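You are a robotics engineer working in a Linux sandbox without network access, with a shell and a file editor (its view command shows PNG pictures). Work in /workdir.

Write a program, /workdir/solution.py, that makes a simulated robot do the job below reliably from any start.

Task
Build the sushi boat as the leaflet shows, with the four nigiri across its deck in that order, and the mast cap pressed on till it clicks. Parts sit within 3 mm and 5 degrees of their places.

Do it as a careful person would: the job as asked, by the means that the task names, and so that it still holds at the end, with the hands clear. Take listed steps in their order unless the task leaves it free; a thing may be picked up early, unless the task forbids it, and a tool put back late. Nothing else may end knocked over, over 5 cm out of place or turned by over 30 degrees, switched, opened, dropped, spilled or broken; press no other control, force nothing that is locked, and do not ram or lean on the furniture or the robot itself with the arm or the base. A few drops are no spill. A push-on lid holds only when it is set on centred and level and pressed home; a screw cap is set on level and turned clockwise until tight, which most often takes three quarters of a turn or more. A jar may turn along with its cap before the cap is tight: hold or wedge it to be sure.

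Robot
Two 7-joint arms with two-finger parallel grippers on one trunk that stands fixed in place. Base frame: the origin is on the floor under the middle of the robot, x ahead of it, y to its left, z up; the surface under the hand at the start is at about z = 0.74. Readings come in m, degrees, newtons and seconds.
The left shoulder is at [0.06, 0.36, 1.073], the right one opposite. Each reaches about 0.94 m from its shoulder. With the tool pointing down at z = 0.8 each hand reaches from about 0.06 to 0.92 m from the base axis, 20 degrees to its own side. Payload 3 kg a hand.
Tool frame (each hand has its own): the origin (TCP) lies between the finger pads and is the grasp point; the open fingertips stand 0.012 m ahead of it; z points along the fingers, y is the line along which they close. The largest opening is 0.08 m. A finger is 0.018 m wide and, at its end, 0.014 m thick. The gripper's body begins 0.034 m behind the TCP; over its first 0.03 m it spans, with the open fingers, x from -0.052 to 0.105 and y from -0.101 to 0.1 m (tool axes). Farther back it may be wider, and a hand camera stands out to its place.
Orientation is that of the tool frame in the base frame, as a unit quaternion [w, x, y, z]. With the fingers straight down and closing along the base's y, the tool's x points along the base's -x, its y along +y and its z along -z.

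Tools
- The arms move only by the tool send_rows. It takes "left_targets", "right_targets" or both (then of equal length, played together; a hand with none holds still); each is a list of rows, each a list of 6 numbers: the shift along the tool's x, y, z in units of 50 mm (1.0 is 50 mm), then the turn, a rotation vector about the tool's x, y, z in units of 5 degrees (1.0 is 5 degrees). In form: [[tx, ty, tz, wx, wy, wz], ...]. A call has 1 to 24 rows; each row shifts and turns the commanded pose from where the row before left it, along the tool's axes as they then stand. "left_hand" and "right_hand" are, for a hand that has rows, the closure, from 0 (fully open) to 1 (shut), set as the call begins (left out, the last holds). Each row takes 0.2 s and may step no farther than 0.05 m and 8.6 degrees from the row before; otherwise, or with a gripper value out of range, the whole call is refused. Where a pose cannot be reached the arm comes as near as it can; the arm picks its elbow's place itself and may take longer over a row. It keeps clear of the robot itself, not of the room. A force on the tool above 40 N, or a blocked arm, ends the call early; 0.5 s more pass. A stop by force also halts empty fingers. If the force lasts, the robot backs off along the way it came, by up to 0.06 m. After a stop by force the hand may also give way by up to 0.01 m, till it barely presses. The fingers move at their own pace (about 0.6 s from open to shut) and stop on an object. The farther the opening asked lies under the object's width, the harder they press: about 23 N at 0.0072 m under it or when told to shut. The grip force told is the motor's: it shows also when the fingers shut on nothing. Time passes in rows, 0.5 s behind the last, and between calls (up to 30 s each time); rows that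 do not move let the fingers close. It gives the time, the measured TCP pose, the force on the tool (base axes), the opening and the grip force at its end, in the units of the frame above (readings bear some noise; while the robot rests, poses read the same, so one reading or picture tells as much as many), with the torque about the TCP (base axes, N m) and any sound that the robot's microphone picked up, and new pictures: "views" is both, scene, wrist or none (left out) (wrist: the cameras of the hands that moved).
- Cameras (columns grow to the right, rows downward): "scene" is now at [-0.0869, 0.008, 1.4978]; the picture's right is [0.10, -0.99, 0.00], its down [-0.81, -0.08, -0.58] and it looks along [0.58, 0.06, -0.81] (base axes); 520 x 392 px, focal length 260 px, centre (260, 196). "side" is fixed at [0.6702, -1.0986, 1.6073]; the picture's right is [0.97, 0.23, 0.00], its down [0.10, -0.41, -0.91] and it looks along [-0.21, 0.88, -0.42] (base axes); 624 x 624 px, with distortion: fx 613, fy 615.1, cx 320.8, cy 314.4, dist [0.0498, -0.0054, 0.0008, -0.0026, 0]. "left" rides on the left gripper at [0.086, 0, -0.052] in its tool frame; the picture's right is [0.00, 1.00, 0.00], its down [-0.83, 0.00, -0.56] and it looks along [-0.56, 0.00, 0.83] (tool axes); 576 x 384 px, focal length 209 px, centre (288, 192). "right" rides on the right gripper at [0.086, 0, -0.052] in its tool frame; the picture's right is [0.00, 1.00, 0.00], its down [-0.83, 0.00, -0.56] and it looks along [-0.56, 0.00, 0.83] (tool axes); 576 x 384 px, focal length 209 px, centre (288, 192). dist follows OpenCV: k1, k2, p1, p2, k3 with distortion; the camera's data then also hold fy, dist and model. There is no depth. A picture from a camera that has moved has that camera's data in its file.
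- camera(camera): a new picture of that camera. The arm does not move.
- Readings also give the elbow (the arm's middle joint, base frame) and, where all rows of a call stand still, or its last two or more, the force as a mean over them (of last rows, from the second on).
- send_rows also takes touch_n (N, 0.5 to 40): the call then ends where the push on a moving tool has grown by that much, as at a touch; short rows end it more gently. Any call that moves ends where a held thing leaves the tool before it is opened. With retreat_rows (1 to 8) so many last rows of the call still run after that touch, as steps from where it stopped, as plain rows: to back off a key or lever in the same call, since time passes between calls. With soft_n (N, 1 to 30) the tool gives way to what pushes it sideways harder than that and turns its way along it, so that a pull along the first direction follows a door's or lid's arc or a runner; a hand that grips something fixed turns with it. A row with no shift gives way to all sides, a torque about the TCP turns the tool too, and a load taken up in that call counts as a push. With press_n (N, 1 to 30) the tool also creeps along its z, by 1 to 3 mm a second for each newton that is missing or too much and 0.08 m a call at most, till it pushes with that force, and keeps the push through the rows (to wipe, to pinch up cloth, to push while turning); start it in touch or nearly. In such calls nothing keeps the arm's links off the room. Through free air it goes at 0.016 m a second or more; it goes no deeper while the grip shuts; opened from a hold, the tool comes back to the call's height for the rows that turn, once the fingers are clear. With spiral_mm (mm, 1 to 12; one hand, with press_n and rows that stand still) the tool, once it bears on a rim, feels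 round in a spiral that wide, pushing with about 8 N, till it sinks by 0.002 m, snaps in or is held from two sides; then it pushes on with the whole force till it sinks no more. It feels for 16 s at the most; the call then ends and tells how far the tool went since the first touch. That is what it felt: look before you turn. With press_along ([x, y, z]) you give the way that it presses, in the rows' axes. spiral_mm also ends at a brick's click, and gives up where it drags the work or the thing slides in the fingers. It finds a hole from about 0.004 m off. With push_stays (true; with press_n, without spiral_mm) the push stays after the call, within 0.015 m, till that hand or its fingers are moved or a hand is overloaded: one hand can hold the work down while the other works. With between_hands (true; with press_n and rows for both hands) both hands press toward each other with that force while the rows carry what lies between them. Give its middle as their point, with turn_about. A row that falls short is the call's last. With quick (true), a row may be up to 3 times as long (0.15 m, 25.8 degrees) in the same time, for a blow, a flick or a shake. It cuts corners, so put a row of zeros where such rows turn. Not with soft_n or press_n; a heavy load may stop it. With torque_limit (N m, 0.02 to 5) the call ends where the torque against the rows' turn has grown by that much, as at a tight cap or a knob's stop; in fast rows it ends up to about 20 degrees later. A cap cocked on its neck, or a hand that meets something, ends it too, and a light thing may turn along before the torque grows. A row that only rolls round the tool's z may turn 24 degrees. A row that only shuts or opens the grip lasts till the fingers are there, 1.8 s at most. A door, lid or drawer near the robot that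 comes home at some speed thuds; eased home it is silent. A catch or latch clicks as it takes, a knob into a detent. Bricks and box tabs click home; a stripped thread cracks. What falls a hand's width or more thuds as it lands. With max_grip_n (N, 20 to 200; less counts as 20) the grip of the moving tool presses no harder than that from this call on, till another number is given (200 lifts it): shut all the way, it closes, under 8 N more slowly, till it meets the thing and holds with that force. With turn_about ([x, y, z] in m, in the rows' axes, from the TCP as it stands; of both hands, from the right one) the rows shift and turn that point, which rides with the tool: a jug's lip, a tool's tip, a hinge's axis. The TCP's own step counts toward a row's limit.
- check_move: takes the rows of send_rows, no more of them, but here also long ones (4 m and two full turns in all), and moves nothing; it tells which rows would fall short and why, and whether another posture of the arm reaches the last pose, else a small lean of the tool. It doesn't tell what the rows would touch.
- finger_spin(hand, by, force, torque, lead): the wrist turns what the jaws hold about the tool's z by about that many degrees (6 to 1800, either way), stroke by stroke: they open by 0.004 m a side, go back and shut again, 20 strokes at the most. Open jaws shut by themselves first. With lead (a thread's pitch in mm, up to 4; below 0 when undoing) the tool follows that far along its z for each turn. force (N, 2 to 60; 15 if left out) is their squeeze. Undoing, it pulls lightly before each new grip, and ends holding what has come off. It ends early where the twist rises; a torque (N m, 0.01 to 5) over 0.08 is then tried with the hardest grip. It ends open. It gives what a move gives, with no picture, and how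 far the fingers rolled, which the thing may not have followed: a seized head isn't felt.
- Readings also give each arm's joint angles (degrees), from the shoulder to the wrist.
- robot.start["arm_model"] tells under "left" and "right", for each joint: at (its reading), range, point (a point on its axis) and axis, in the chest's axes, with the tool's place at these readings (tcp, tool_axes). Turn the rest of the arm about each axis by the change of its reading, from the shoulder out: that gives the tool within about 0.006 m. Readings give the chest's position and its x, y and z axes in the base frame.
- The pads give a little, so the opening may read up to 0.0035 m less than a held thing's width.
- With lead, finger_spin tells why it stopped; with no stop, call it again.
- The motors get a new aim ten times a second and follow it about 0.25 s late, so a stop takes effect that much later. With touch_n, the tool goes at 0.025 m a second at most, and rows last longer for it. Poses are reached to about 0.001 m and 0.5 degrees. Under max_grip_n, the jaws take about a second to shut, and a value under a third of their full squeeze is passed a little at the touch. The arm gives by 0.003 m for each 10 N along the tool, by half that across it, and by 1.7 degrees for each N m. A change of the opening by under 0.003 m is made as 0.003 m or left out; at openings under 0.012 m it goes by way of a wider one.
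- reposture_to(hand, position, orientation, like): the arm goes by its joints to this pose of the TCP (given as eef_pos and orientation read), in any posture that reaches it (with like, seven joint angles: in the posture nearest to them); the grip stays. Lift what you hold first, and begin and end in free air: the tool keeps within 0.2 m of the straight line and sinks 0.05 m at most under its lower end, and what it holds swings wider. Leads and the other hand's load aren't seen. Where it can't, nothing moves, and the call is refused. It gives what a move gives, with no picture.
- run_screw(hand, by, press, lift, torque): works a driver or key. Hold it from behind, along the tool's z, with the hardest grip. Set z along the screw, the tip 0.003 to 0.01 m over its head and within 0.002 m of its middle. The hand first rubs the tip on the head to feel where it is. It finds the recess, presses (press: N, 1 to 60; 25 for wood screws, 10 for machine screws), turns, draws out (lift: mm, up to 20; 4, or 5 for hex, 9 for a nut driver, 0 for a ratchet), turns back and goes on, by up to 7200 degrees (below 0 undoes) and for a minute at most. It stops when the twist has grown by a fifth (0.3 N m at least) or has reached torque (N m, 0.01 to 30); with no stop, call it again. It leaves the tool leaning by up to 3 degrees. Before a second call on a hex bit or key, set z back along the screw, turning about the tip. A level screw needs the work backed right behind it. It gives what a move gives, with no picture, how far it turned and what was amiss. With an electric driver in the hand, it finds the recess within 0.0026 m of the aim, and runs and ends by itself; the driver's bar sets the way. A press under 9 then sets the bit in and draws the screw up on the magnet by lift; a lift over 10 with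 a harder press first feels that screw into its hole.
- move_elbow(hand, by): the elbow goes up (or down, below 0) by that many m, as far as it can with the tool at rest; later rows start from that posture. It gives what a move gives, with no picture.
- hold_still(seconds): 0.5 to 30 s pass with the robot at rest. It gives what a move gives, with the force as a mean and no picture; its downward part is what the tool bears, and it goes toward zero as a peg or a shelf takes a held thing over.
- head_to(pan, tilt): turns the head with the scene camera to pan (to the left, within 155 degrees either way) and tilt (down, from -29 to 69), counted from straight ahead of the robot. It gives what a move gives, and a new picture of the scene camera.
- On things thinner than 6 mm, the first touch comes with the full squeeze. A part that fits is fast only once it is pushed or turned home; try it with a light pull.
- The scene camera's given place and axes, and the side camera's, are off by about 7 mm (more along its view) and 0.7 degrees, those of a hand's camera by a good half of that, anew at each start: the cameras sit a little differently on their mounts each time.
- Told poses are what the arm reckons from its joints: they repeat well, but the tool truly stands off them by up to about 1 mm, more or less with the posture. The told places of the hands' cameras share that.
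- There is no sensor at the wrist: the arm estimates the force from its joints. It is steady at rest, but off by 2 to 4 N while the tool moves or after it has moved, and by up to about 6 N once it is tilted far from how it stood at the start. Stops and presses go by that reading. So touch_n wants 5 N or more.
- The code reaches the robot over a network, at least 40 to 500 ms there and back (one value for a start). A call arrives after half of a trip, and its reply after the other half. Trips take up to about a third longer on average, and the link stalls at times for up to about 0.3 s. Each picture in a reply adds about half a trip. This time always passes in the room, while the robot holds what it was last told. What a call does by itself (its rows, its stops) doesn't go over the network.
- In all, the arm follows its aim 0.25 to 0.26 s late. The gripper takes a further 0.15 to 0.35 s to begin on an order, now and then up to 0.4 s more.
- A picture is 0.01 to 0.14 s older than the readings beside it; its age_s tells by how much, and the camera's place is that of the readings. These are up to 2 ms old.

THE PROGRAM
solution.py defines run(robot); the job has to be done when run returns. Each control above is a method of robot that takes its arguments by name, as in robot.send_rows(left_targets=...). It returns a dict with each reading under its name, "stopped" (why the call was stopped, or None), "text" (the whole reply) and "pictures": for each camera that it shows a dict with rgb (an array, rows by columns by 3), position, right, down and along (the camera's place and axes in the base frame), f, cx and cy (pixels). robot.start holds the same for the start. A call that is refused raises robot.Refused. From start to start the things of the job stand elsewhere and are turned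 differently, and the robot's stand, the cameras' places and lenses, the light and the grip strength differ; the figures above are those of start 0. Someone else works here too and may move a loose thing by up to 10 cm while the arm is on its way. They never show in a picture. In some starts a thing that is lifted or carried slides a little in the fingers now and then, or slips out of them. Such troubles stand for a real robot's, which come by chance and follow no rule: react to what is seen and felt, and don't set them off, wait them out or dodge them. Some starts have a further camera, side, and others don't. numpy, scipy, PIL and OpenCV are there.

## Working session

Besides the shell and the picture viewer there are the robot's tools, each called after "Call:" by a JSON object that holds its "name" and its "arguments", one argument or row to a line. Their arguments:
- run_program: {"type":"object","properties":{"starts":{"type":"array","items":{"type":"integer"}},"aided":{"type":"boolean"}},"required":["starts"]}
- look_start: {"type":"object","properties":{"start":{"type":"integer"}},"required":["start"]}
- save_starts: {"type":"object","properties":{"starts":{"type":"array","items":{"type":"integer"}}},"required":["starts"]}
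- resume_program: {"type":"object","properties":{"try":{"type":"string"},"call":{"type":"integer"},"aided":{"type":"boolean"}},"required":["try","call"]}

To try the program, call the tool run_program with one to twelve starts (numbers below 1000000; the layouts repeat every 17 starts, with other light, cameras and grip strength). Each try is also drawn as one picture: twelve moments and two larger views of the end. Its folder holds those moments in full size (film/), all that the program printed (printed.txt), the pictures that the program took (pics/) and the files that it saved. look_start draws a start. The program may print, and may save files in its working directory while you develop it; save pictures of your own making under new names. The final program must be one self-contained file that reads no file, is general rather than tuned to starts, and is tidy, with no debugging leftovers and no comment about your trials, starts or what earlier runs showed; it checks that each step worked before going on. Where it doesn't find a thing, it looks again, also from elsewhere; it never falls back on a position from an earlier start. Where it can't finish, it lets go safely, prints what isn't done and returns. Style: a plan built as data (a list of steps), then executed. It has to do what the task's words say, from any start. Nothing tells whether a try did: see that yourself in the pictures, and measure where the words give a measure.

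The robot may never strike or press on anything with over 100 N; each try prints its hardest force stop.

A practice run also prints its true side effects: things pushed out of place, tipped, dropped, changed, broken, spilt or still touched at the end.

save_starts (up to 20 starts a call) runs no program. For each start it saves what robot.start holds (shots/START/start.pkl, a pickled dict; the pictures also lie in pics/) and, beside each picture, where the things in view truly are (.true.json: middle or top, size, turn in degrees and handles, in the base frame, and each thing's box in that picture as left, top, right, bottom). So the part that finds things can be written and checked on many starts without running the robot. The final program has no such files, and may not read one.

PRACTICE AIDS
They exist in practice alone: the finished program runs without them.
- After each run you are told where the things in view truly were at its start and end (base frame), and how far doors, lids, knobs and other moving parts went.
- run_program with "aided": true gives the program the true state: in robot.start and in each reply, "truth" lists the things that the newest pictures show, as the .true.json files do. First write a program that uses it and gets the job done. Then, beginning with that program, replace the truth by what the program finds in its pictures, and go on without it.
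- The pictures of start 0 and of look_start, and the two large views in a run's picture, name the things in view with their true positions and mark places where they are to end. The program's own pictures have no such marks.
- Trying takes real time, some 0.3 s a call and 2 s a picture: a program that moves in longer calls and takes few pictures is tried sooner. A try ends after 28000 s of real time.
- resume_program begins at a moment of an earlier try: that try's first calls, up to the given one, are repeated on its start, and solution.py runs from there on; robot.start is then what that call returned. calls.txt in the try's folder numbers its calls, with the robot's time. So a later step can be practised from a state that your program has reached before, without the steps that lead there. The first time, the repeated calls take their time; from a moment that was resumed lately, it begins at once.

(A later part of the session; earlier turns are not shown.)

Call:
{"name": "run_program", "arguments": {
  "starts": [210,211,212,213,214,215,216,217]
}}

```text
start 210: the program ran to its end; ended at 1703 s after 750 calls; force stops 0; side effects: none; picture: runs/057_start210/film.png
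truly, at the start (base frame, m): boat hull middle [0.607, -0.034, 0.782], turned -93.0 degrees; bamboo deck middle [0.446, -0.011, 0.754], turned -86.0 degrees; boat cabin middle [0.687, 0.36, 0.763], turned 136.0 degrees; cabin roof middle [0.604, 0.269, 0.756], turned -74.0 degrees; boat railing middle [0.407, -0.296, 0.752], turned -105.0 degrees; boat railing middle [0.477, -0.305, 0.752], turned -78.0 degrees; boat mast middle [0.575, -0.385, 0.834], turned -90.0 degrees; boat sail middle [0.66, -0.347, 0.809], turned -90.0 degrees; tuna nigiri middle [0.395, 0.165, 0.76], turned 102.0 degrees; omelette nigiri middle [0.434, 0.371, 0.763], turned 161.0 degrees; prawn nigiri middle [0.381, 0.273, 0.753], turned 6.0 degrees; mackerel nigiri middle [0.614, 0.44, 0.753], turned 94.0 degrees; mast cap middle [0.729, -0.105, 0.749], turned -156.0 degrees; sushi slate middle [0.445, 0.248, 0.746], turned -82.0 degrees
truly, at the end (base frame, m): boat hull middle [0.607, -0.034, 0.782], turned -93.0 degrees; bamboo deck middle [0.609, 0.012, 0.794], turned -92.0 degrees; boat cabin middle [0.615, 0.16, 0.815], turned -3.0 degrees; cabin roof middle [0.615, 0.16, 0.846], turned 177.0 degrees; boat railing middle [0.547, 0.014, 0.804], turned -93.0 degrees; boat railing middle [0.67, 0.008, 0.804], turned 87.0 degrees; boat mast middle [0.575, -0.385, 0.834], turned -90.0 degrees; boat sail middle [0.66, -0.347, 0.809], turned -90.0 degrees; tuna nigiri middle [0.612, 0.08, 0.805], turned 88.0 degrees; omelette nigiri middle [0.61, 0.036, 0.805], turned 87.0 degrees; prawn nigiri middle [0.608, -0.01, 0.805], turned -92.0 degrees; mackerel nigiri middle [0.607, -0.057, 0.805], turned -93.0 degrees; mast cap middle [0.669, -0.146, 0.749], turned -6.0 degrees; sushi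 slate middle [0.445, 0.248, 0.746], turned -82.0 degrees
Setback: stopped in row 3 (right hand): the held thing left the tool; the commanded pose is now the measured one
Setback: found no way to grip the cap
Setback: found no way to grip the cap
Setback: found no way to grip the cap
Setback: found no way to grip the cap
Setback: found no way to grip the cap
Setback: found no way to grip the cap
Setback: found no way to grip the cap
Setback: found no way to grip the cap
Setback: found no way to grip the cap
Setback: found no way to grip the cap
Setback: found no way to grip the cap
Setback: found no way to grip the cap
Setback: found no way to grip the cap
Stopped: found no way to grip the cap. Not done: build in mast, build in sail, build in cap, press home cap, inspect parts

start 211: the program ran to its end; ended at 1533 s after 729 calls; force stops 0; side effects: none; picture: runs/057_start211/film.png
truly, at the start (base frame, m): boat hull middle [0.592, 0.037, 0.782], turned -95.0 degrees; bamboo deck middle [0.394, 0.028, 0.754], turned -89.0 degrees; boat cabin middle [0.712, 0.322, 0.763], turned 161.0 degrees; cabin roof middle [0.554, 0.405, 0.756], turned -81.0 degrees; boat railing middle [0.388, -0.2, 0.752], turned 94.0 degrees; boat railing middle [0.528, -0.424, 0.752], turned -133.0 degrees; boat mast middle [0.525, -0.335, 0.834], turned -90.0 degrees; boat sail middle [0.61, -0.297, 0.809], turned -90.0 degrees; tuna nigiri middle [0.579, 0.495, 0.753], turned -65.0 degrees; omelette nigiri middle [0.395, 0.384, 0.765], turned -79.0 degrees; prawn nigiri middle [0.401, 0.464, 0.753], turned 57.0 degrees; mackerel nigiri middle [0.356, 0.234, 0.753], turned -150.0 degrees; mast cap middle [0.57, -0.225, 0.749], turned 80.0 degrees;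 sushi slate middle [0.412, 0.299, 0.746], turned -79.0 degrees; sushi boat leaflet middle [0.848, 0.056, 0.873], turned -92.0 degrees
truly, at the end (base frame, m): boat hull middle [0.592, 0.037, 0.782], turned -95.0 degrees; bamboo deck middle [0.596, 0.083, 0.794], turned 85.0 degrees; boat cabin middle [0.608, 0.231, 0.815], turned 85.0 degrees; cabin roof middle [0.608, 0.231, 0.846], turned 175.0 degrees; boat railing middle [0.657, 0.078, 0.804], turned 85.0 degrees; boat railing middle [0.534, 0.087, 0.804], turned -95.0 degrees; boat mast middle [0.582, -0.076, 0.87], turned -95.0 degrees; boat sail middle [0.583, -0.076, 0.903], turned -94.0 degrees; tuna nigiri middle [0.601, 0.152, 0.805], turned -95.0 degrees; omelette nigiri middle [0.597, 0.107, 0.805], turned -95.0 degrees; prawn nigiri middle [0.594, 0.06, 0.805], turned 86.0 degrees; mackerel nigiri middle [0.59, 0.014, 0.805], turned 85.0 degrees; mast cap middle [0.582, -0.077, 0.965], turned -35.0 degrees; sushi slate middle [0.412, 0.299, 0.746], turned -79.0 degrees

start 212: the program ran to its end; ended at 1381 s after 769 calls; force stops 0; side effects: none; picture: runs/057_start212/film.png
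truly, at the start (base frame, m): boat hull middle [0.625, 0.108, 0.782], turned 87.0 degrees; bamboo deck middle [0.453, 0.06, 0.754], turned -93.0 degrees; boat cabin middle [0.714, 0.416, 0.763], turned 43.0 degrees; cabin roof middle [0.583, 0.539, 0.756], turned -123.0 degrees; boat railing middle [0.376, 0.067, 0.752], turned 91.0 degrees; boat railing middle [0.535, -0.331, 0.752], turned -177.0 degrees; boat mast middle [0.575, -0.235, 0.834], turned -90.0 degrees; boat sail middle [0.66, -0.197, 0.809], turned -90.0 degrees; tuna nigiri middle [0.55, 0.453, 0.753], turned 22.0 degrees; omelette nigiri middle [0.48, 0.55, 0.765], turned 66.0 degrees; prawn nigiri middle [0.359, 0.364, 0.754], turned 132.0 degrees; mackerel nigiri middle [0.392, 0.486, 0.76], turned -124.0 degrees; mast cap middle [0.447, -0.143, 0.749], turned 44.0 degrees; sushi slate middle [0.446, 0.441, 0.746], turned -100.0 degrees
truly, at the end (base frame, m): boat hull middle [0.625, 0.108, 0.782], turned 87.0 degrees; bamboo deck middle [0.622, 0.062, 0.794], turned -93.0 degrees; boat cabin middle [0.614, -0.086, 0.815], turned -3.0 degrees; cabin roof middle [0.614, -0.086, 0.846], turned 87.0 degrees; boat railing middle [0.56, 0.066, 0.804], turned 87.0 degrees; boat railing middle [0.684, 0.059, 0.804], turned 87.0 degrees; boat mast middle [0.632, 0.222, 0.87], turned -93.0 degrees; boat sail middle [0.632, 0.223, 0.903], turned -93.0 degrees; tuna nigiri middle [0.618, -0.006, 0.805], turned 87.0 degrees; omelette nigiri middle [0.621, 0.04, 0.805], turned 87.0 degrees; prawn nigiri middle [0.624, 0.084, 0.805], turned -93.0 degrees; mackerel nigiri middle [0.626, 0.129, 0.805], turned 87.0 degrees; mast cap middle [0.632, 0.222, 0.965], turned 37.0 degrees; sushi slate middle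 [0.446, 0.441, 0.746], turned -100.0 degrees

start 213: the program ran to its end; ended at 1276 s after 694 calls; force stops 0; side effects: none; picture: runs/057_start213/film.png
truly, at the start (base frame, m): boat hull middle [0.508, -0.026, 0.782], turned -92.0 degrees; bamboo deck middle [0.338, -0.013, 0.754], turned -103.0 degrees; boat cabin middle [0.649, 0.39, 0.763], turned -65.0 degrees; cabin roof middle [0.315, 0.415, 0.756], turned -178.0 degrees; boat railing middle [0.303, -0.366, 0.752], turned -76.0 degrees; boat railing middle [0.389, -0.274, 0.752], turned -98.0 degrees; boat mast middle [0.475, -0.385, 0.834], turned -90.0 degrees; boat sail middle [0.56, -0.347, 0.809], turned -90.0 degrees; tuna nigiri middle [0.431, 0.405, 0.753], turned 87.0 degrees; omelette nigiri middle [0.352, 0.198, 0.765], turned 112.0 degrees; prawn nigiri middle [0.283, 0.255, 0.753], turned -168.0 degrees; mackerel nigiri middle [0.598, 0.26, 0.753], turned 14.0 degrees; mast cap middle [0.636, 0.034, 0.749], turned -151.0 degrees; sushi slate middle [0.36, 0.25, 0.746], turned -90.0 degrees; sushi boat leaflet middle [0.79, 0.03, 0.873], turned -89.0 degrees
truly, at the end (base frame, m): boat hull middle [0.508, -0.026, 0.782], turned -92.0 degrees; bamboo deck middle [0.51, 0.019, 0.794], turned 87.0 degrees; boat cabin middle [0.517, 0.168, 0.815], turned -93.0 degrees; cabin roof middle [0.517, 0.167, 0.846], turned -93.0 degrees; boat railing middle [0.449, 0.023, 0.804], turned -92.0 degrees; boat railing middle [0.571, 0.017, 0.804], turned -92.0 degrees; boat mast middle [0.504, -0.14, 0.87], turned -2.0 degrees; boat sail middle [0.504, -0.14, 0.903], turned -92.0 degrees; tuna nigiri middle [0.513, 0.089, 0.805], turned -92.0 degrees; omelette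 nigiri middle [0.511, 0.042, 0.805], turned 87.0 degrees; prawn nigiri middle [0.509, -0.004, 0.805], turned -93.0 degrees; mackerel nigiri middle [0.507, -0.049, 0.805], turned 88.0 degrees; mast cap middle [0.504, -0.14, 0.965], turned 13.0 degrees; sushi slate middle [0.36, 0.25, 0.746], turned -90.0 degrees

start 214: the program ran to its end; ended at 1431 s after 778 calls; force stops 0; side effects: none; picture: runs/057_start214/film.png
truly, at the start (base frame, m): boat hull middle [0.555, 0.074, 0.782], turned -90.0 degrees; bamboo deck middle [0.397, 0.109, 0.754], turned 92.0 degrees; boat cabin middle [0.56, 0.353, 0.763], turned 10.0 degrees; cabin roof middle [0.533, 0.514, 0.756], turned 99.0 degrees; boat railing middle [0.361, -0.234, 0.752], turned -58.0 degrees; boat railing middle [0.677, -0.033, 0.752], turned -97.0 degrees; boat mast middle [0.525, -0.285, 0.834], turned -90.0 degrees; boat sail middle [0.61, -0.247, 0.809], turned -90.0 degrees; tuna nigiri middle [0.463, 0.365, 0.761], turned 62.0 degrees; omelette nigiri middle [0.633, 0.467, 0.753], turned -32.0 degrees; prawn nigiri middle [0.379, 0.356, 0.765], turned 121.0 degrees; mackerel nigiri middle [0.348, 0.466, 0.753], turned 13.0 degrees; mast cap middle [0.35, -0.039, 0.749], turned 179.0 degrees; sushi slate middle [0.402, 0.355, 0.746], turned -97.0 degrees; sushi boat leaflet middle [0.842, 0.134, 0.873], turned -99.0 degrees
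truly, at the end (base frame, m): boat hull middle [0.555, 0.074, 0.782], turned -90.0 degrees; bamboo deck middle [0.556, 0.119, 0.794], turned -90.0 degrees; boat cabin middle [0.555, 0.268, 0.815], turned -90.0 degrees; cabin roof middle [0.555, 0.269, 0.846], turned -180.0 degrees; boat railing middle [0.493, 0.119, 0.804], turned 90.0 degrees; boat railing middle [0.617, 0.119, 0.804], turned 90.0 degrees; boat mast middle [0.555, -0.04, 0.87], turned -90.0 degrees; boat sail middle [0.555, -0.04, 0.903], turned -90.0 degrees; tuna nigiri middle [0.555, 0.189, 0.805], turned -90.0 degrees; omelette nigiri middle [0.555, 0.144, 0.805], turned -90.0 degrees; prawn nigiri middle [0.555, 0.098, 0.805], turned 90.0 degrees; mackerel nigiri middle [0.555, 0.051, 0.805], turned -90.0 degrees; mast cap middle [0.555, -0.04, 0.965], turned 24.0 degrees; sushi slate middle [0.403, 0.355, 0.746], turned -97.0 degrees
Setback: a finger met something at the mackerel

start 215: the program ran to its end; ended at 1174 s after 677 calls; force stops 0; side effects: none; picture: runs/057_start215/film.png
truly, at the start (base frame, m): boat hull middle [0.545, -0.039, 0.782], turned -94.0 degrees; bamboo deck middle [0.323, -0.015, 0.754], turned -85.0 degrees; boat cabin middle [0.473, 0.296, 0.763], turned -7.0 degrees; cabin roof middle [0.636, 0.282, 0.756], turned 54.0 degrees; boat railing middle [0.399, -0.284, 0.752], turned -86.0 degrees; boat railing middle [0.341, -0.256, 0.752], turned 80.0 degrees; boat mast middle [0.475, -0.385, 0.834], turned -90.0 degrees; boat sail middle [0.56, -0.347, 0.809], turned -90.0 degrees; tuna nigiri middle [0.339, 0.43, 0.753], turned 43.0 degrees; omelette nigiri middle [0.498, 0.423, 0.753], turned 166.0 degrees; prawn nigiri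 middle [0.374, 0.143, 0.765], turned 172.0 degrees; mackerel nigiri middle [0.329, 0.178, 0.765], turned -168.0 degrees; mast cap middle [0.462, -0.44, 0.749], turned -44.0 degrees; sushi slate middle [0.365, 0.26, 0.746], turned -99.0 degrees; sushi boat leaflet middle [0.789, -0.007, 0.873], turned -84.0 degrees
truly, at the end (base frame, m): boat hull middle [0.545, -0.039, 0.782], turned -94.0 degrees; bamboo deck middle [0.549, 0.007, 0.794], turned 86.0 degrees; boat cabin middle [0.559, 0.154, 0.815], turned -4.0 degrees; cabin roof middle [0.559, 0.154, 0.846], turned 175.0 degrees; boat railing middle [0.61, 0.003, 0.804], turned -94.0 degrees; boat railing middle [0.487, 0.011, 0.804], turned 86.0 degrees; boat mast middle [0.537, -0.153, 0.87], turned 176.0 degrees; boat sail middle [0.536, -0.152, 0.903], turned -95.0 degrees; tuna nigiri middle [0.553, 0.075, 0.805], turned 86.0 degrees; omelette nigiri middle [0.55, 0.03, 0.805], turned 86.0 degrees; prawn nigiri middle [0.546, -0.017, 0.805], turned -94.0 degrees; mackerel nigiri middle [0.544, -0.062, 0.805], turned -94.0 degrees; mast cap middle [0.537, -0.153, 0.965], turned -34.0 degrees; sushi slate middle [0.365, 0.26, 0.746], turned -99.0 degrees

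start 216: the program ran to its end; ended at 1686 s after 775 calls; force stops 0; side effects: none; picture: runs/057_start216/film.png
truly, at the start (base frame, m): boat hull middle [0.505, 0.024, 0.782], turned -90.0 degrees; bamboo deck middle [0.343, 0.052, 0.754], turned -97.0 degrees; boat cabin middle [0.635, 0.281, 0.763], turned -43.0 degrees; cabin roof middle [0.61, 0.47, 0.756], turned -8.0 degrees; boat railing middle [0.326, -0.152, 0.752], turned -56.0 degrees; boat railing middle [0.368, -0.353, 0.752], turned 50.0 degrees; boat mast middle [0.475, -0.335, 0.834], turned -90.0 degrees; boat sail middle [0.56, -0.297, 0.809], turned -90.0 degrees; tuna nigiri middle [0.385, 0.34, 0.765], turned 83.0 degrees; omelette nigiri middle [0.3, 0.361, 0.76], turned -127.0 degrees; prawn nigiri middle [0.29, 0.262, 0.753], turned -3.0 degrees; mackerel nigiri middle [0.464, 0.366, 0.753], turned -50.0 degrees; mast cap middle [0.635, -0.03, 0.749], turned -165.0 degrees; sushi boat leaflet middle [0.775, -0.046, 0.873], turned -92.0 degrees; sushi slate middle [0.36, 0.3, 0.746], turned -90.0 degrees
truly, at the end (base frame, m): boat hull middle [0.505, 0.024, 0.782], turned -90.0 degrees; bamboo deck middle [0.505, 0.07, 0.794], turned 90.0 degrees; boat cabin middle [0.505, 0.218, 0.815], turned 90.0 degrees; cabin roof middle [0.505, 0.217, 0.846], turned 90.0 degrees; boat railing middle [0.567, 0.069, 0.804], turned 90.0 degrees; boat railing middle [0.444, 0.07, 0.804], turned 90.0 degrees; boat mast middle [0.505, -0.09, 0.87], turned 0.0 degrees; boat sail middle [0.505, -0.091, 0.903], turned -90.0 degrees; tuna nigiri middle [0.505, 0.139, 0.805], turned 90.0 degrees; omelette nigiri middle [0.505, 0.093, 0.805], turned 90.0 degrees; prawn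 nigiri middle [0.505, 0.048, 0.805], turned 91.0 degrees; mackerel nigiri middle [0.505, 0.001, 0.805], turned -90.0 degrees; mast cap middle [0.505, -0.09, 0.965], turned 35.0 degrees; sushi slate middle [0.36, 0.3, 0.746], turned -90.0 degrees

start 217: the program ran to its end; ended at 1508 s after 853 calls; force stops 0; side effects: none; picture: runs/057_start217/film.png
truly, at the start (base frame, m): boat hull middle [0.531, 0.057, 0.782], turned -94.0 degrees; bamboo deck middle [0.351, 0.06, 0.754], turned -79.0 degrees; boat cabin middle [0.449, 0.476, 0.763], turned 77.0 degrees; cabin roof middle [0.658, 0.438, 0.756], turned -173.0 degrees; boat railing middle [0.635, -0.357, 0.752], turned 28.0 degrees; boat railing middle [0.388, -0.263, 0.752], turned 110.0 degrees; boat mast middle [0.475, -0.285, 0.834], turned -90.0 degrees; boat sail middle [0.56, -0.247, 0.809], turned -90.0 degrees; tuna nigiri middle [0.431, 0.332, 0.753], turned -43.0 degrees; omelette nigiri middle [0.283, 0.282, 0.753], turned -178.0 degrees; prawn nigiri middle [0.607, 0.346, 0.753], turned -40.0 degrees; mackerel nigiri middle [0.354, 0.501, 0.753], turned 17.0 degrees; mast cap middle [0.341, -0.109, 0.749], turned 92.0 degrees; sushi slate middle [0.351, 0.321, 0.746], turned -92.0 degrees; sushi boat leaflet middle [0.788, 0.026, 0.873], turned -95.0 degrees
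truly, at the end (base frame, m): boat hull middle [0.531, 0.057, 0.782], turned -94.0 degrees; bamboo deck middle [0.534, 0.103, 0.794], turned 86.0 degrees; boat cabin middle [0.547, 0.251, 0.815], turned 176.0 degrees; cabin roof middle [0.547, 0.251, 0.846], turned -94.0 degrees; boat railing middle [0.596, 0.099, 0.804], turned 85.0 degrees; boat railing middle [0.474, 0.108, 0.804], turned 86.0 degrees; boat mast middle [0.522, -0.057, 0.87], turned -4.0 degrees; boat sail middle [0.522, -0.056, 0.903], turned -94.0 degrees; tuna nigiri middle [0.54, 0.173, 0.805], turned 86.0 degrees; omelette nigiri middle [0.537, 0.127, 0.805], turned -95.0 degrees; prawn nigiri middle [0.533, 0.081, 0.805], turned -94.0 degrees; mackerel nigiri middle [0.529, 0.034, 0.805], turned -95.0 degrees; mast cap middle [0.523, -0.057, 0.965], turned -34.0 degrees; sushi slate middle [0.351, 0.321, 0.746], turned -92.0 degrees
```

View /workdir/runs/057_start210/film.png

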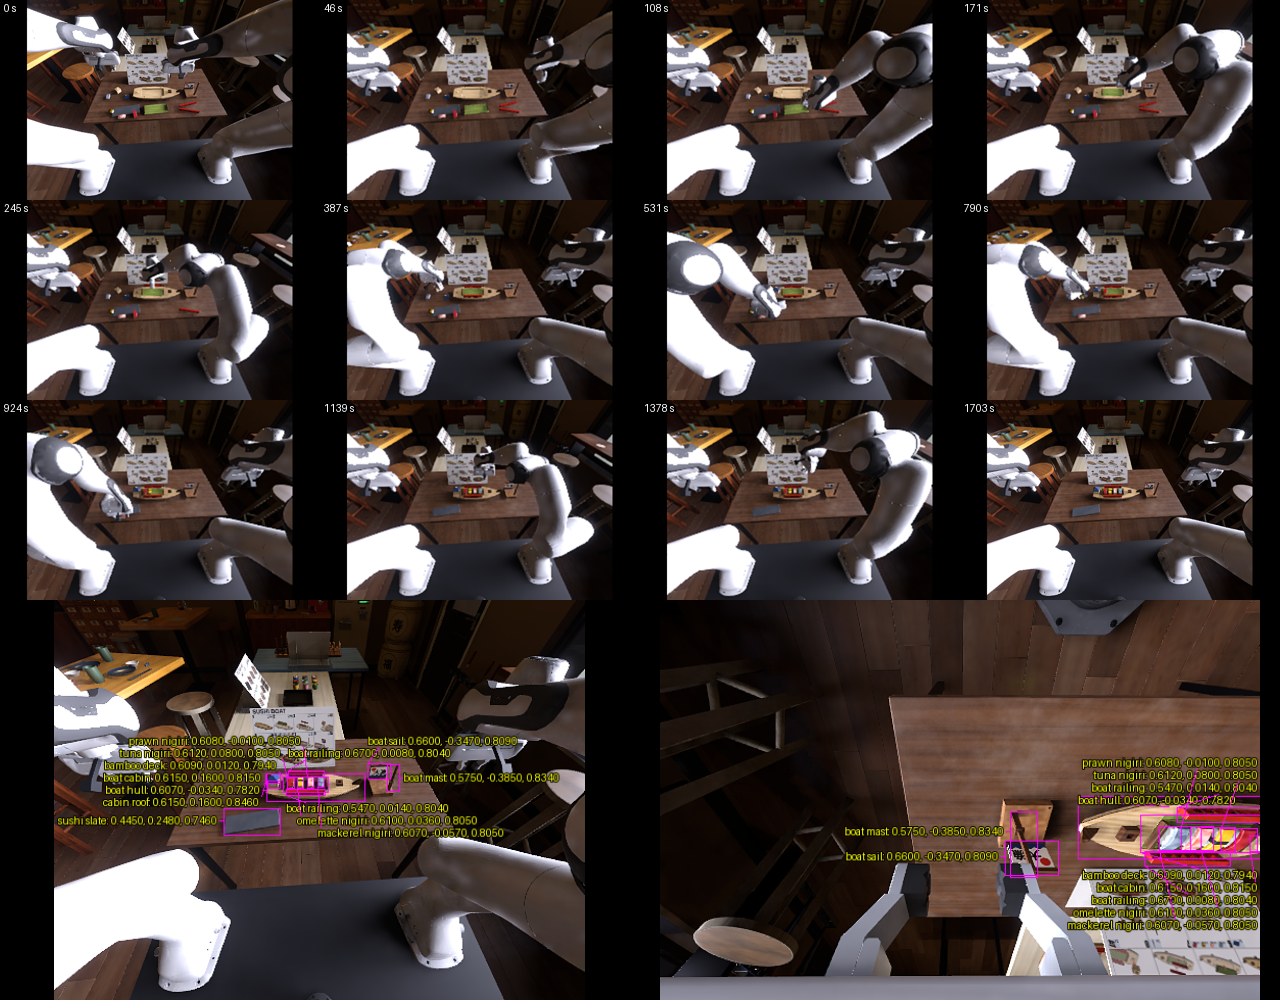

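```bash
cd /workdir && cat src/m_plan.py && cat src/k_kit.py && ls runs/057_start210 && ls runs/057_start210/pics | wc -l
```

```text
# ---------------------------------------------------------------- choosing grips
# A room is the gap beside each finger and the margin round the hand (mm), and the cost of working that tightly.

ROOMS_TO_TAKE = ((9, 8, 0), (6, 4, 1), (3, 2, 3))
ROOMS_TO_LEAVE = ((4, 5, 0), (3, 2, 1.5))
ROOMS_TO_KEEP = (*ROOMS_TO_TAKE, (2.5, 0.5, 5))
CAMERA_PLACE, LINE_OF_SIGHT = np.array([(0.086, 0, -0.052), (-0.56, 0, 0.83)])  # in the frame of the tool
RISES = np.array([0, 8, 16, 26, 40, 60, 80]) * MM
FINGERTIP = grips((0, 0, 12), 0, (0, 20, 40))
MEETING_PLACES = ((0.52, 0, 0.96), (0.52, 0, 1.1))
STAND_OFF = shift(z=-0.09)  # of a hand that is about to take a thing over or has just given it up
HOPELESS = 35  # the cost from which on any other way is worth a try
cost_of = attrgetter('cost')


@dataclass
class Hold:
    """A way for an arm to have its fingers round a thing that is at this pose."""
    grip: Grip
    pose: np.ndarray
    opening: float
    cost: float
    arm: Arm = None
    parking: bool = False
    onward: 'Hold' = None  # by which the other arm takes the thing over

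    @property
    def tool(self):
        return self.pose @ self.grip.pose


def clear_holds(thing, pose, choices, obstacles, rooms):
    """The holds to which the hand can come straight down without touching anything else."""
    obstacles = obstacles[np.linalg.norm(obstacles - pose[:3, 3], axis=1) < 0.32]
    tree = cKDTree(obstacles)
    for grip in choices:
        spun = pose @ thing.spins
        rolls, downs = np.abs(spun[:, 2, :3] @ grip.pose[:3, 1]), -spun[:, 2, :3] @ grip.pose[:3, 2]
        camera_down = spun[:, 2, :3] @ grip.pose[:3, :3] @ LINE_OF_SIGHT < -0.25
        for k in np.flatnonzero((rolls < min(rolls.min() + 0.04, 0.7)) & (downs > -0.35) & camera_down):
            for gap, margin, cost in rooms:
                hold = Hold(grip, spun[k], min(grip.width + 2 * gap * MM, FULLY_OPEN),
                            grip.cost + cost + 5 * (1 - max(downs[k], 0.5)))
                hand = hand_shape(round(hold.opening / MM), margin)
                if all(hand.clearance(raised(hold.tool, rise), obstacles, MM) > 0 for rise in RISES):
                    sight = np.linspace(apply(raised(hold.tool, 0.04), CAMERA_PLACE), hold.tool[:3, 3], 20)[:-3]
                    yield replace(hold, cost=hold.cost + 3 * (tree.query(sight)[0].min() < 5 * MM))
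                    break


def holds(thing, pose, choices, arms, obstacles, rooms):
    """The clear holds that the arms can reach, the cheapest first."""
    clear, result = list(clear_holds(thing, pose, choices, obstacles, rooms)), []
    for arm in arms if clear else []:
        tools = np.array([hold.tool for hold in clear])
        postures, strain = arm.chain.postures(tools)
        higher = postures
        for rise in (0.04, 0.08):
            higher, reached = arm.chain.solve(shift(z=rise) @ tools, higher, rounds=20)
            strain += np.where(reached & (higher[:, 3] < 162 * DEG), arm.chain.strain(higher) / 2, np.inf)
        strain = strain / 3 + 20 * np.maximum(0, -arm.outward * tools[:, 1, 3] - 0.15)
        strain += [2 * thing.misses[arm, hold.grip] ** 3 for hold in clear]
        result += [replace(hold, arm=arm, cost=hold.cost + extra)
                   for hold, posture, extra in zip(clear, postures, strain)
                   if np.isfinite(extra) and arm.links_clear(posture, obstacles)]
    return sorted(result, key=cost_of)


def cheapest(options):
    """An option is a cost, the hold by which to take a thing and the hold by which to leave it."""
    return min(options, key=itemgetter(0), default=(np.inf, None, None))


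def best_pair(takes, leaves):
    """The cheapest way to take a thing and leave it with one arm and one grip."""
    return cheapest((take.cost + leave.cost, take, leave) for take in takes for leave in leaves
                    if take.arm is leave.arm and take.grip is leave.grip)


def best_grips(found):
    return list(dict.fromkeys(hold.grip for hold in found))[:24]


def tipped(thing, pose):
    """The pose, and those from which the thing still falls back into it, each with its cost."""
    for angle in (0, -12, 12, -22, 22) if thing.soft else (0,):
        leaning = pose @ turn('y', angle)
        yield raised(leaning, TABLE - thing.shape.lowest(leaning)), abs(angle) / 4


def detour(scene, thing, rest, takes, leaves):
    """The cheapest way to park a thing, lying like rest, where it can be taken as one of the leaves needs it."""
    obstacles, options = scene.obstacles(thing), []
    first, second = ({hold.arm for hold in found} for found in (takes, leaves))
    for number, spot in enumerate(scene.free_spots(thing, takes[0].tool[:3, 3])[:10] if takes else []):
        for pose in scene.parking_poses(thing, rest, spot):
            again = holds(thing, pose, best_grips(leaves), second, obstacles, ROOMS_TO_TAKE)
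            onward = best_pair(again, leaves)[0] if leaves else 0
            for leaning, extra in tipped(thing, pose) if np.isfinite(onward) else []:
                downs = holds(thing, leaning, best_grips(takes), first, obstacles, ROOMS_TO_LEAVE)
                cost, take, leave = best_pair(takes, downs)
                if take:
                    options.append((cost + extra + onward + 4, take, replace(leave, parking=True)))
        if any(cost < takes[0].cost + 14 or number > 3 for cost, _, _ in options):
            break
    return cheapest(options)


def hands_clear(first, second):
    """Whether two hands can each come to their hold and leave it while the other is at its own."""
    hand, other = (hand_shape(round(hold.opening / MM), 0) for hold in (first, second))
    ways = (shift(z=one) @ inverse(first.tool) @ second.tool @ shift(z=-two)
            for one, two in ((0, 0), (0, 0.03), (0, 0.06), (0.03, 0), (0.06, 0)))
    return not any(hand.contains(apply(way, other.skin.points), 10 * MM).any() for way in ways)


def meetings(first, second):
    """Poses in which to hold a thing out so that the hands of these two holds come from their own sides."""
    between = (first.tool + second.tool)[:3, 3] / 2
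    across = Rotation.align_vectors([(0, first.arm.outward, 0)], [(second.tool - first.tool)[:3, 2]])[0]
    facing = from_vector(np.r_[0, 0, 0, across.as_rotvec()]) @ shift(*-between)
    return np.array([shift(*place) @ turn('y', angle) @ facing
                     for place in MEETING_PLACES for angle in range(0, 360, 30)])


def relay(scene, thing, takes, arms):
    """The cheapest way to take a thing and pass it to the other hand, which grips it from its top."""
    obstacles, options = scene.obstacles(thing), []
    from_top = [grip for grip in thing.grips if grip.final and grip.pose[2, 2] < -0.99]
    pairs = sorted(itertools.product(takes[:12], from_top), key=lambda pair: pair[0].cost + pair[1].cost)
    for (take, grip), spin in itertools.product(pairs, thing.spins[::thing.folds // 8 + 1]):
        giving = replace(take, pose=np.eye(4))
        taking = Hold(grip, spin, grip.width + 0.018, grip.cost, next(arm for arm in arms if arm is not take.arm))
        if len(options) < 6 and hands_clear(giving, taking):
            poses = meetings(giving, taking)
            strains = sum(hold.arm.strains(poses @ hold.tool @ way, obstacles) / 2
                          for hold in (giving, taking) for way in (np.eye(4), STAND_OFF))
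            strains += [10 * (pose[2, 3] - TABLE) if thing.shape.clearance(pose, obstacles) > 0.025 else np.inf
                        for pose in poses]
            if np.isfinite(strains.min()):
                options.append((take.cost + grip.cost + strains.min(), take,
                                replace(giving, pose=poses[strains.argmin()], onward=taking)))
    return cheapest(options)


def choose(scene, thing, goal, arms, direct=True):
    """The holds by which to take a thing and to leave it: at its goal if that is easy, else parked on the way."""
    obstacles = scene.obstacles(thing)
    takes = holds(thing, thing.pose, thing.grips, arms, obstacles, ROOMS_TO_TAKE)
    leaves = holds(thing, goal, [grip for grip in thing.grips if grip.final], arms, obstacles, ROOMS_TO_LEAVE)
    best = best_pair(takes, leaves if direct else [])
    if thing.rests and leaves and best[0] > leaves[0].cost + 7:
        best = cheapest([best, detour(scene, thing, thing.rests[0], takes, leaves)])
    if best[0] > HOPELESS and tilt_of(thing.pose) > 60 and not thing.soft:
        best = cheapest([best, relay(scene, thing, takes, arms)])
    if best[0] > HOPELESS and thing.rests:
        best = cheapest([best, detour(scene, thing, thing.rests[-1], takes, [])])
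    if not best[1] and thing.rests:
        as_it_lies = levelled(thing)
        best = detour(scene, thing, shift(*-as_it_lies[:3, 3]) @ as_it_lies, takes, [])
    return best


def way_out(scene, thing, arms):
    """For a thing that lies too near others to be gripped: a fingertip hold on its top, and a pull toward the open."""
    obstacles, points = scene.obstacles(thing), apply(thing.pose, thing.shape.skin.points)
    top, tree, options = points[points[:, 2] > points[:, 2].max() - 2 * MM], cKDTree(obstacles[:, :2]), []
    room = np.minimum(tree.query(top[:, :2])[0], 0.03)
    point = top[np.argmax(room - 0.3 * np.linalg.norm(top - thing.middle, axis=1))]
    tips = holds(replace(thing, folds=12), shift(*point), FINGERTIP, arms, obstacles, ROOMS_TO_LEAVE)
    tightest = min(thing.shape.clearance(raised(thing.pose, 4 * MM), obstacles), 0)
    for distance, angle in itertools.product((0.03, 0.06, 0.09, 0.12, 0.16, 0.2), np.arange(0, 360, 10) * DEG):
        way = line(np.eye(4), shift(distance * np.cos(angle), distance * np.sin(angle)), 0.01, 6)[1:]
        end = thing.at(way[-1] @ thing.pose)
        free = all(thing.shape.clearance(raised(pull @ thing.pose, 4 * MM), obstacles) > tightest for pull in way)
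        for tip in tips if free and scene.on_ground(end.middle[None])[0] else []:
            if all(tip.arm.clearance(pull @ tip.tool, obstacles, 0, 1) > 0 for pull in way):
                if holds(thing, end.pose, thing.grips, arms, obstacles, ROOMS_TO_TAKE[:2]):
                    return tip, way[-1]
                options.append((tree.query(end.middle[:2])[0], tip, way[-1]))
                break
    if not options:
        raise Setback(f'found no way to grip the {thing.name}')
    return max(options, key=itemgetter(0))[1:]


# ---------------------------------------------------------------- the kit

NIGIRI = ('tuna', 'omelette', 'prawn', 'mackerel')
RAILINGS = ('railing', 'other railing')
SAIL_ON_STAND = shift(-8 * MM, 45 * MM, 26 * MM)
MAST_IN_STAND = shift(30 * MM, -40 * MM, 4 * MM)
STAND_DEPTH = 24


@dataclass(eq=False)
class Grip:
    """The tool's pose in the frame of a thing, and the thing's width between the fingers."""
    pose: np.ndarray
    width: float
    cost: float = 0
    final: bool = True  # good for building the thing in, not just for moving it


def grips(point, width, leans=(0,), roll=0, yaw=0, short=0, twist=0, cost=0, final=True):
    """Grips on a point (mm): from above but for a roll and a lean to either side, and stopping short by some mm."""
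    above = shift(*np.multiply(point, MM)) @ turn('x', roll) @ turn('z', yaw)
    tool = POINT_DOWN @ turn('z', twist) @ shift(z=-short * MM)
    return [Grip(above @ turn('y', lean) @ tool, width * MM, cost, final)
            for lean in sorted({*leans, *np.negative(leans)})]


def railing_grips():
    places = ((0, 22, 0), (0, 28, 1), (-35, 24, 2), (35, 24, 2), (-72, 30, 2), (72, 30, 2))
    choices = [grip for x, z, cost in places
               for grip in grips((x, 0, z), 12, (0, 15, 30), cost=cost, final=abs(x) < 50)]
    for x, yaw in itertools.product((-70, -35, 35, 70), (0, 180)):
        choices += grips((x, 0, 12.5), 25, roll=90, yaw=yaw, short=7.5, cost=abs(x) / 35, final=False)
    for x in (-70, -35, 35, 70):
        choices += grips((x, 0, 2), 12, [165], cost=abs(x) / 35, final=False)
    return choices


def cabin_grips():
    return (grips((0, 0, 27), 44, (0, 15, 30)) + grips((0, 0, 25), 44, (38, 52, 60), short=7, cost=3)
            + grips((0, 0, 21), 44, (75, 90, 128, 142, 160, 180), short=7, cost=3, final=False))


def roof_grips():
    return (grips((0, 0, 13.3), 54) + grips((0, 0, 15), 54, [15], cost=4)
            + grips((-14, 0, 13.3), 54, cost=2) + grips((14, 0, 13.3), 54, cost=2)
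            + grips((0, 0, 5), 54, (130, 150, 180), cost=2, final=False))


def sail_grips():
    """Lying flat, the sail is too wide for the fingers except at the tips of its spars."""
    choices = grips((0, 0, 83), 14, (0, 15))
    for x, z, yaw in itertools.product((-52.8, -52, 52, 52.8), (4.15, 81.85), (0, 180)):
        choices += grips((x, 0, z), 8.3, roll=90, yaw=yaw, short=6.5, cost=abs(x) - 50, final=False)
    return choices


def nigiri_grips():
    ends = (0, 0, 16.3)
    choices = grips(ends, 60, (0, 10, 20), short=1) + grips(ends, 60, (0, 10, 20, 30), short=5, cost=1.5)
    choices += grips(ends, 60, (35, 45, 55), short=5, cost=2)
    choices += grips(ends, 60, (45, 55, 65, 75, 90), short=8, final=False)
    choices += grips(ends, 60, (125, 135, 145, 165, 180), short=8, cost=2, final=False)
    for y, short in itertools.product((0, -10, 10), (0, 6)):
        choices += grips((0, y, 21), 27, (0, 20, 40), yaw=90, short=short, cost=abs(y) / 4 + short / 6, final=False)
    return choices


def cap_grips():
    middle = (0, 0, 14)
    choices = grips(middle, 18.4, (0, 90), short=5.5) + grips(middle, 18.4, (75, 105), short=6.5, cost=1)
    choices += grips(middle, 18.4, (45, 60), short=7.5, cost=2)
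    for twist, z in itertools.product((-60, -30, 0, 30, 60, 90), (9, 14, 19)):
        choices += grips((0, 0, z), 27 if twist else 18.4, (60, 75, 90, 105, 120), short=7, twist=twist,
                         cost=1 + abs(twist) / 30 + abs(z - 14) / 5, final=False)
    return choices


def make_things():
    upright, on_side, on_face, upside_down = np.eye(4), turn('y', 90), turn('x', 90), turn('y', 180)
    things = [
        Thing('hull', hull_shape(), sharpness=0.15),  # till the cameras are calibrated
        Thing('leaflet', leaflet_shape(), sharpness=0.55),
        Thing('slate', slate_shape(), folds=2),
        Thing('stand', stand_shape()),
        Thing('deck', deck_shape(), folds=2, rests=[upright],
              grips=grips((100.3, 0, 26), 7.8, yaw=90) + grips((100.3, 0, 26), 7.8, yaw=-90)),
        *(Thing(name, railing_shape(), folds=2, rests=[upright], falls=[upside_down, on_face],
                grips=railing_grips()) for name in RAILINGS),
        Thing('cabin', cabin_shape(), folds=4, rests=[upright], falls=[upside_down, turn('y', 153.4), on_side],
              grips=cabin_grips()),
        Thing('roof', roof_shape(), folds=4, rests=[upright], falls=[turn('y', 139)], grips=roof_grips()),
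        *(Thing(name, nigiri_shape(name), folds=2, rests=[upright, on_side], falls=[upside_down], soft=True,
                grips=nigiri_grips()) for name in NIGIRI),
        Thing('mast', mast_shape(), folds=4, rests=[turn('y', 88)], hangs=True, sharpness=0.3,
              grips=grips((0, 0, 158), 8, (0, 15)) + grips((0, 0, 110), 8, (60, 75, 90), short=4.5, cost=7)),
        Thing('sail', sail_shape(), folds=2, falls=[upright, on_face], hangs=True, grips=sail_grips()),
        Thing('cap', cap_shape(), folds=72, rests=[turn('y', 85), upright], grips=cap_grips(), sharpness=0.17),
    ]
    return {thing.name: thing for thing in things}
calls.txt
film
film.png
pics
printed.txt
solution.py
452
```

```bash
cd /workdir/runs/057_start210 && grep -n -i "left the tool" calls.txt | cut -c1-200; sed -n '1,3p' calls.txt | cut -c1-200; awk 'NR>=535 && NR<=600' calls.txt | cut -c1-150; ls pics | tail -130 | head -30
```

```text
1 2.3 s reposture_to
2 3.6 s send_rows
3 5.2 s reposture_to
535 1030.0 s send_rows
536 1030.9 s send_rows
537 1033.3 s send_rows
538 1034.2 s send_rows
539 1037.0 s send_rows
540 1041.1 s reposture_to
541 1042.4 s send_rows
542 1043.4 s send_rows
543 1045.2 s send_rows
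544 1046.1 s send_rows
545 1047.9 s send_rows
546 1048.8 s send_rows
547 1050.8 s send_rows
548 1051.7 s send_rows
549 1053.6 s send_rows
550 1054.5 s send_rows
551 1056.4 s send_rows
552 1057.9 s send_rows
553 1059.4 s send_rows
554 1061.0 s send_rows
555 1062.9 s send_rows
556 1065.0 s send_rows
557 1066.9 s send_rows
558 1067.8 s send_rows
559 1070.9 s reposture_to
560 1072.2 s send_rows
561 1073.1 s send_rows
562 1078.2 s reposture_to
563 1079.5 s send_rows
564 1080.4 s send_rows
565 1097.8 s send_rows
566 1100.4 s reposture_to
567 1102.3 s reposture_to
568 1103.6 s send_rows
569 1105.8 s reposture_to
570 1108.7 s reposture_to
571 1109.9 s send_rows
572 1110.8 s send_rows
573 1112.8 s send_rows
574 1113.7 s send_rows
575 1115.5 s send_rows
576 1116.3 s send_rows
577 1121.5 s send_rows
578 1124.0 s send_rows
579 1125.4 s send_rows
580 1126.9 s send_rows
581 1127.8 s send_rows
582 1130.2 s send_rows
583 1132.1 s send_rows
584 1133.0 s send_rows
585 1135.4 s send_rows
586 1136.3 s send_rows
587 1138.7 s send_rows
588 1139.6 s send_rows
589 1141.6 s send_rows
590 1143.8 s send_rows
591 1146.0 s send_rows
592 1146.9 s send_rows
593 1150.1 s reposture_to
594 1151.4 s send_rows
595 1152.3 s send_rows
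596 1155.6 s reposture_to
597 1156.9 s send_rows
598 1157.8 s send_rows
599 1172.0 s reposture_to
600 1173.3 s send_rows
602_left.json
602_left.png
604_left.json
604_left.png
612_left.json
612_left.png
615_left.json
615_left.png
619_left.json
619_left.png
627_right.json
627_right.png
629_right.json
629_right.png
631_right.json
631_right.png
636_right.json
636_right.png
639_right.json
639_right.png
641_right.json
641_right.png
644_right.json
644_right.png
648_right.json
648_right.png
651_right.json
651_right.png
654_right.json
654_right.png
```

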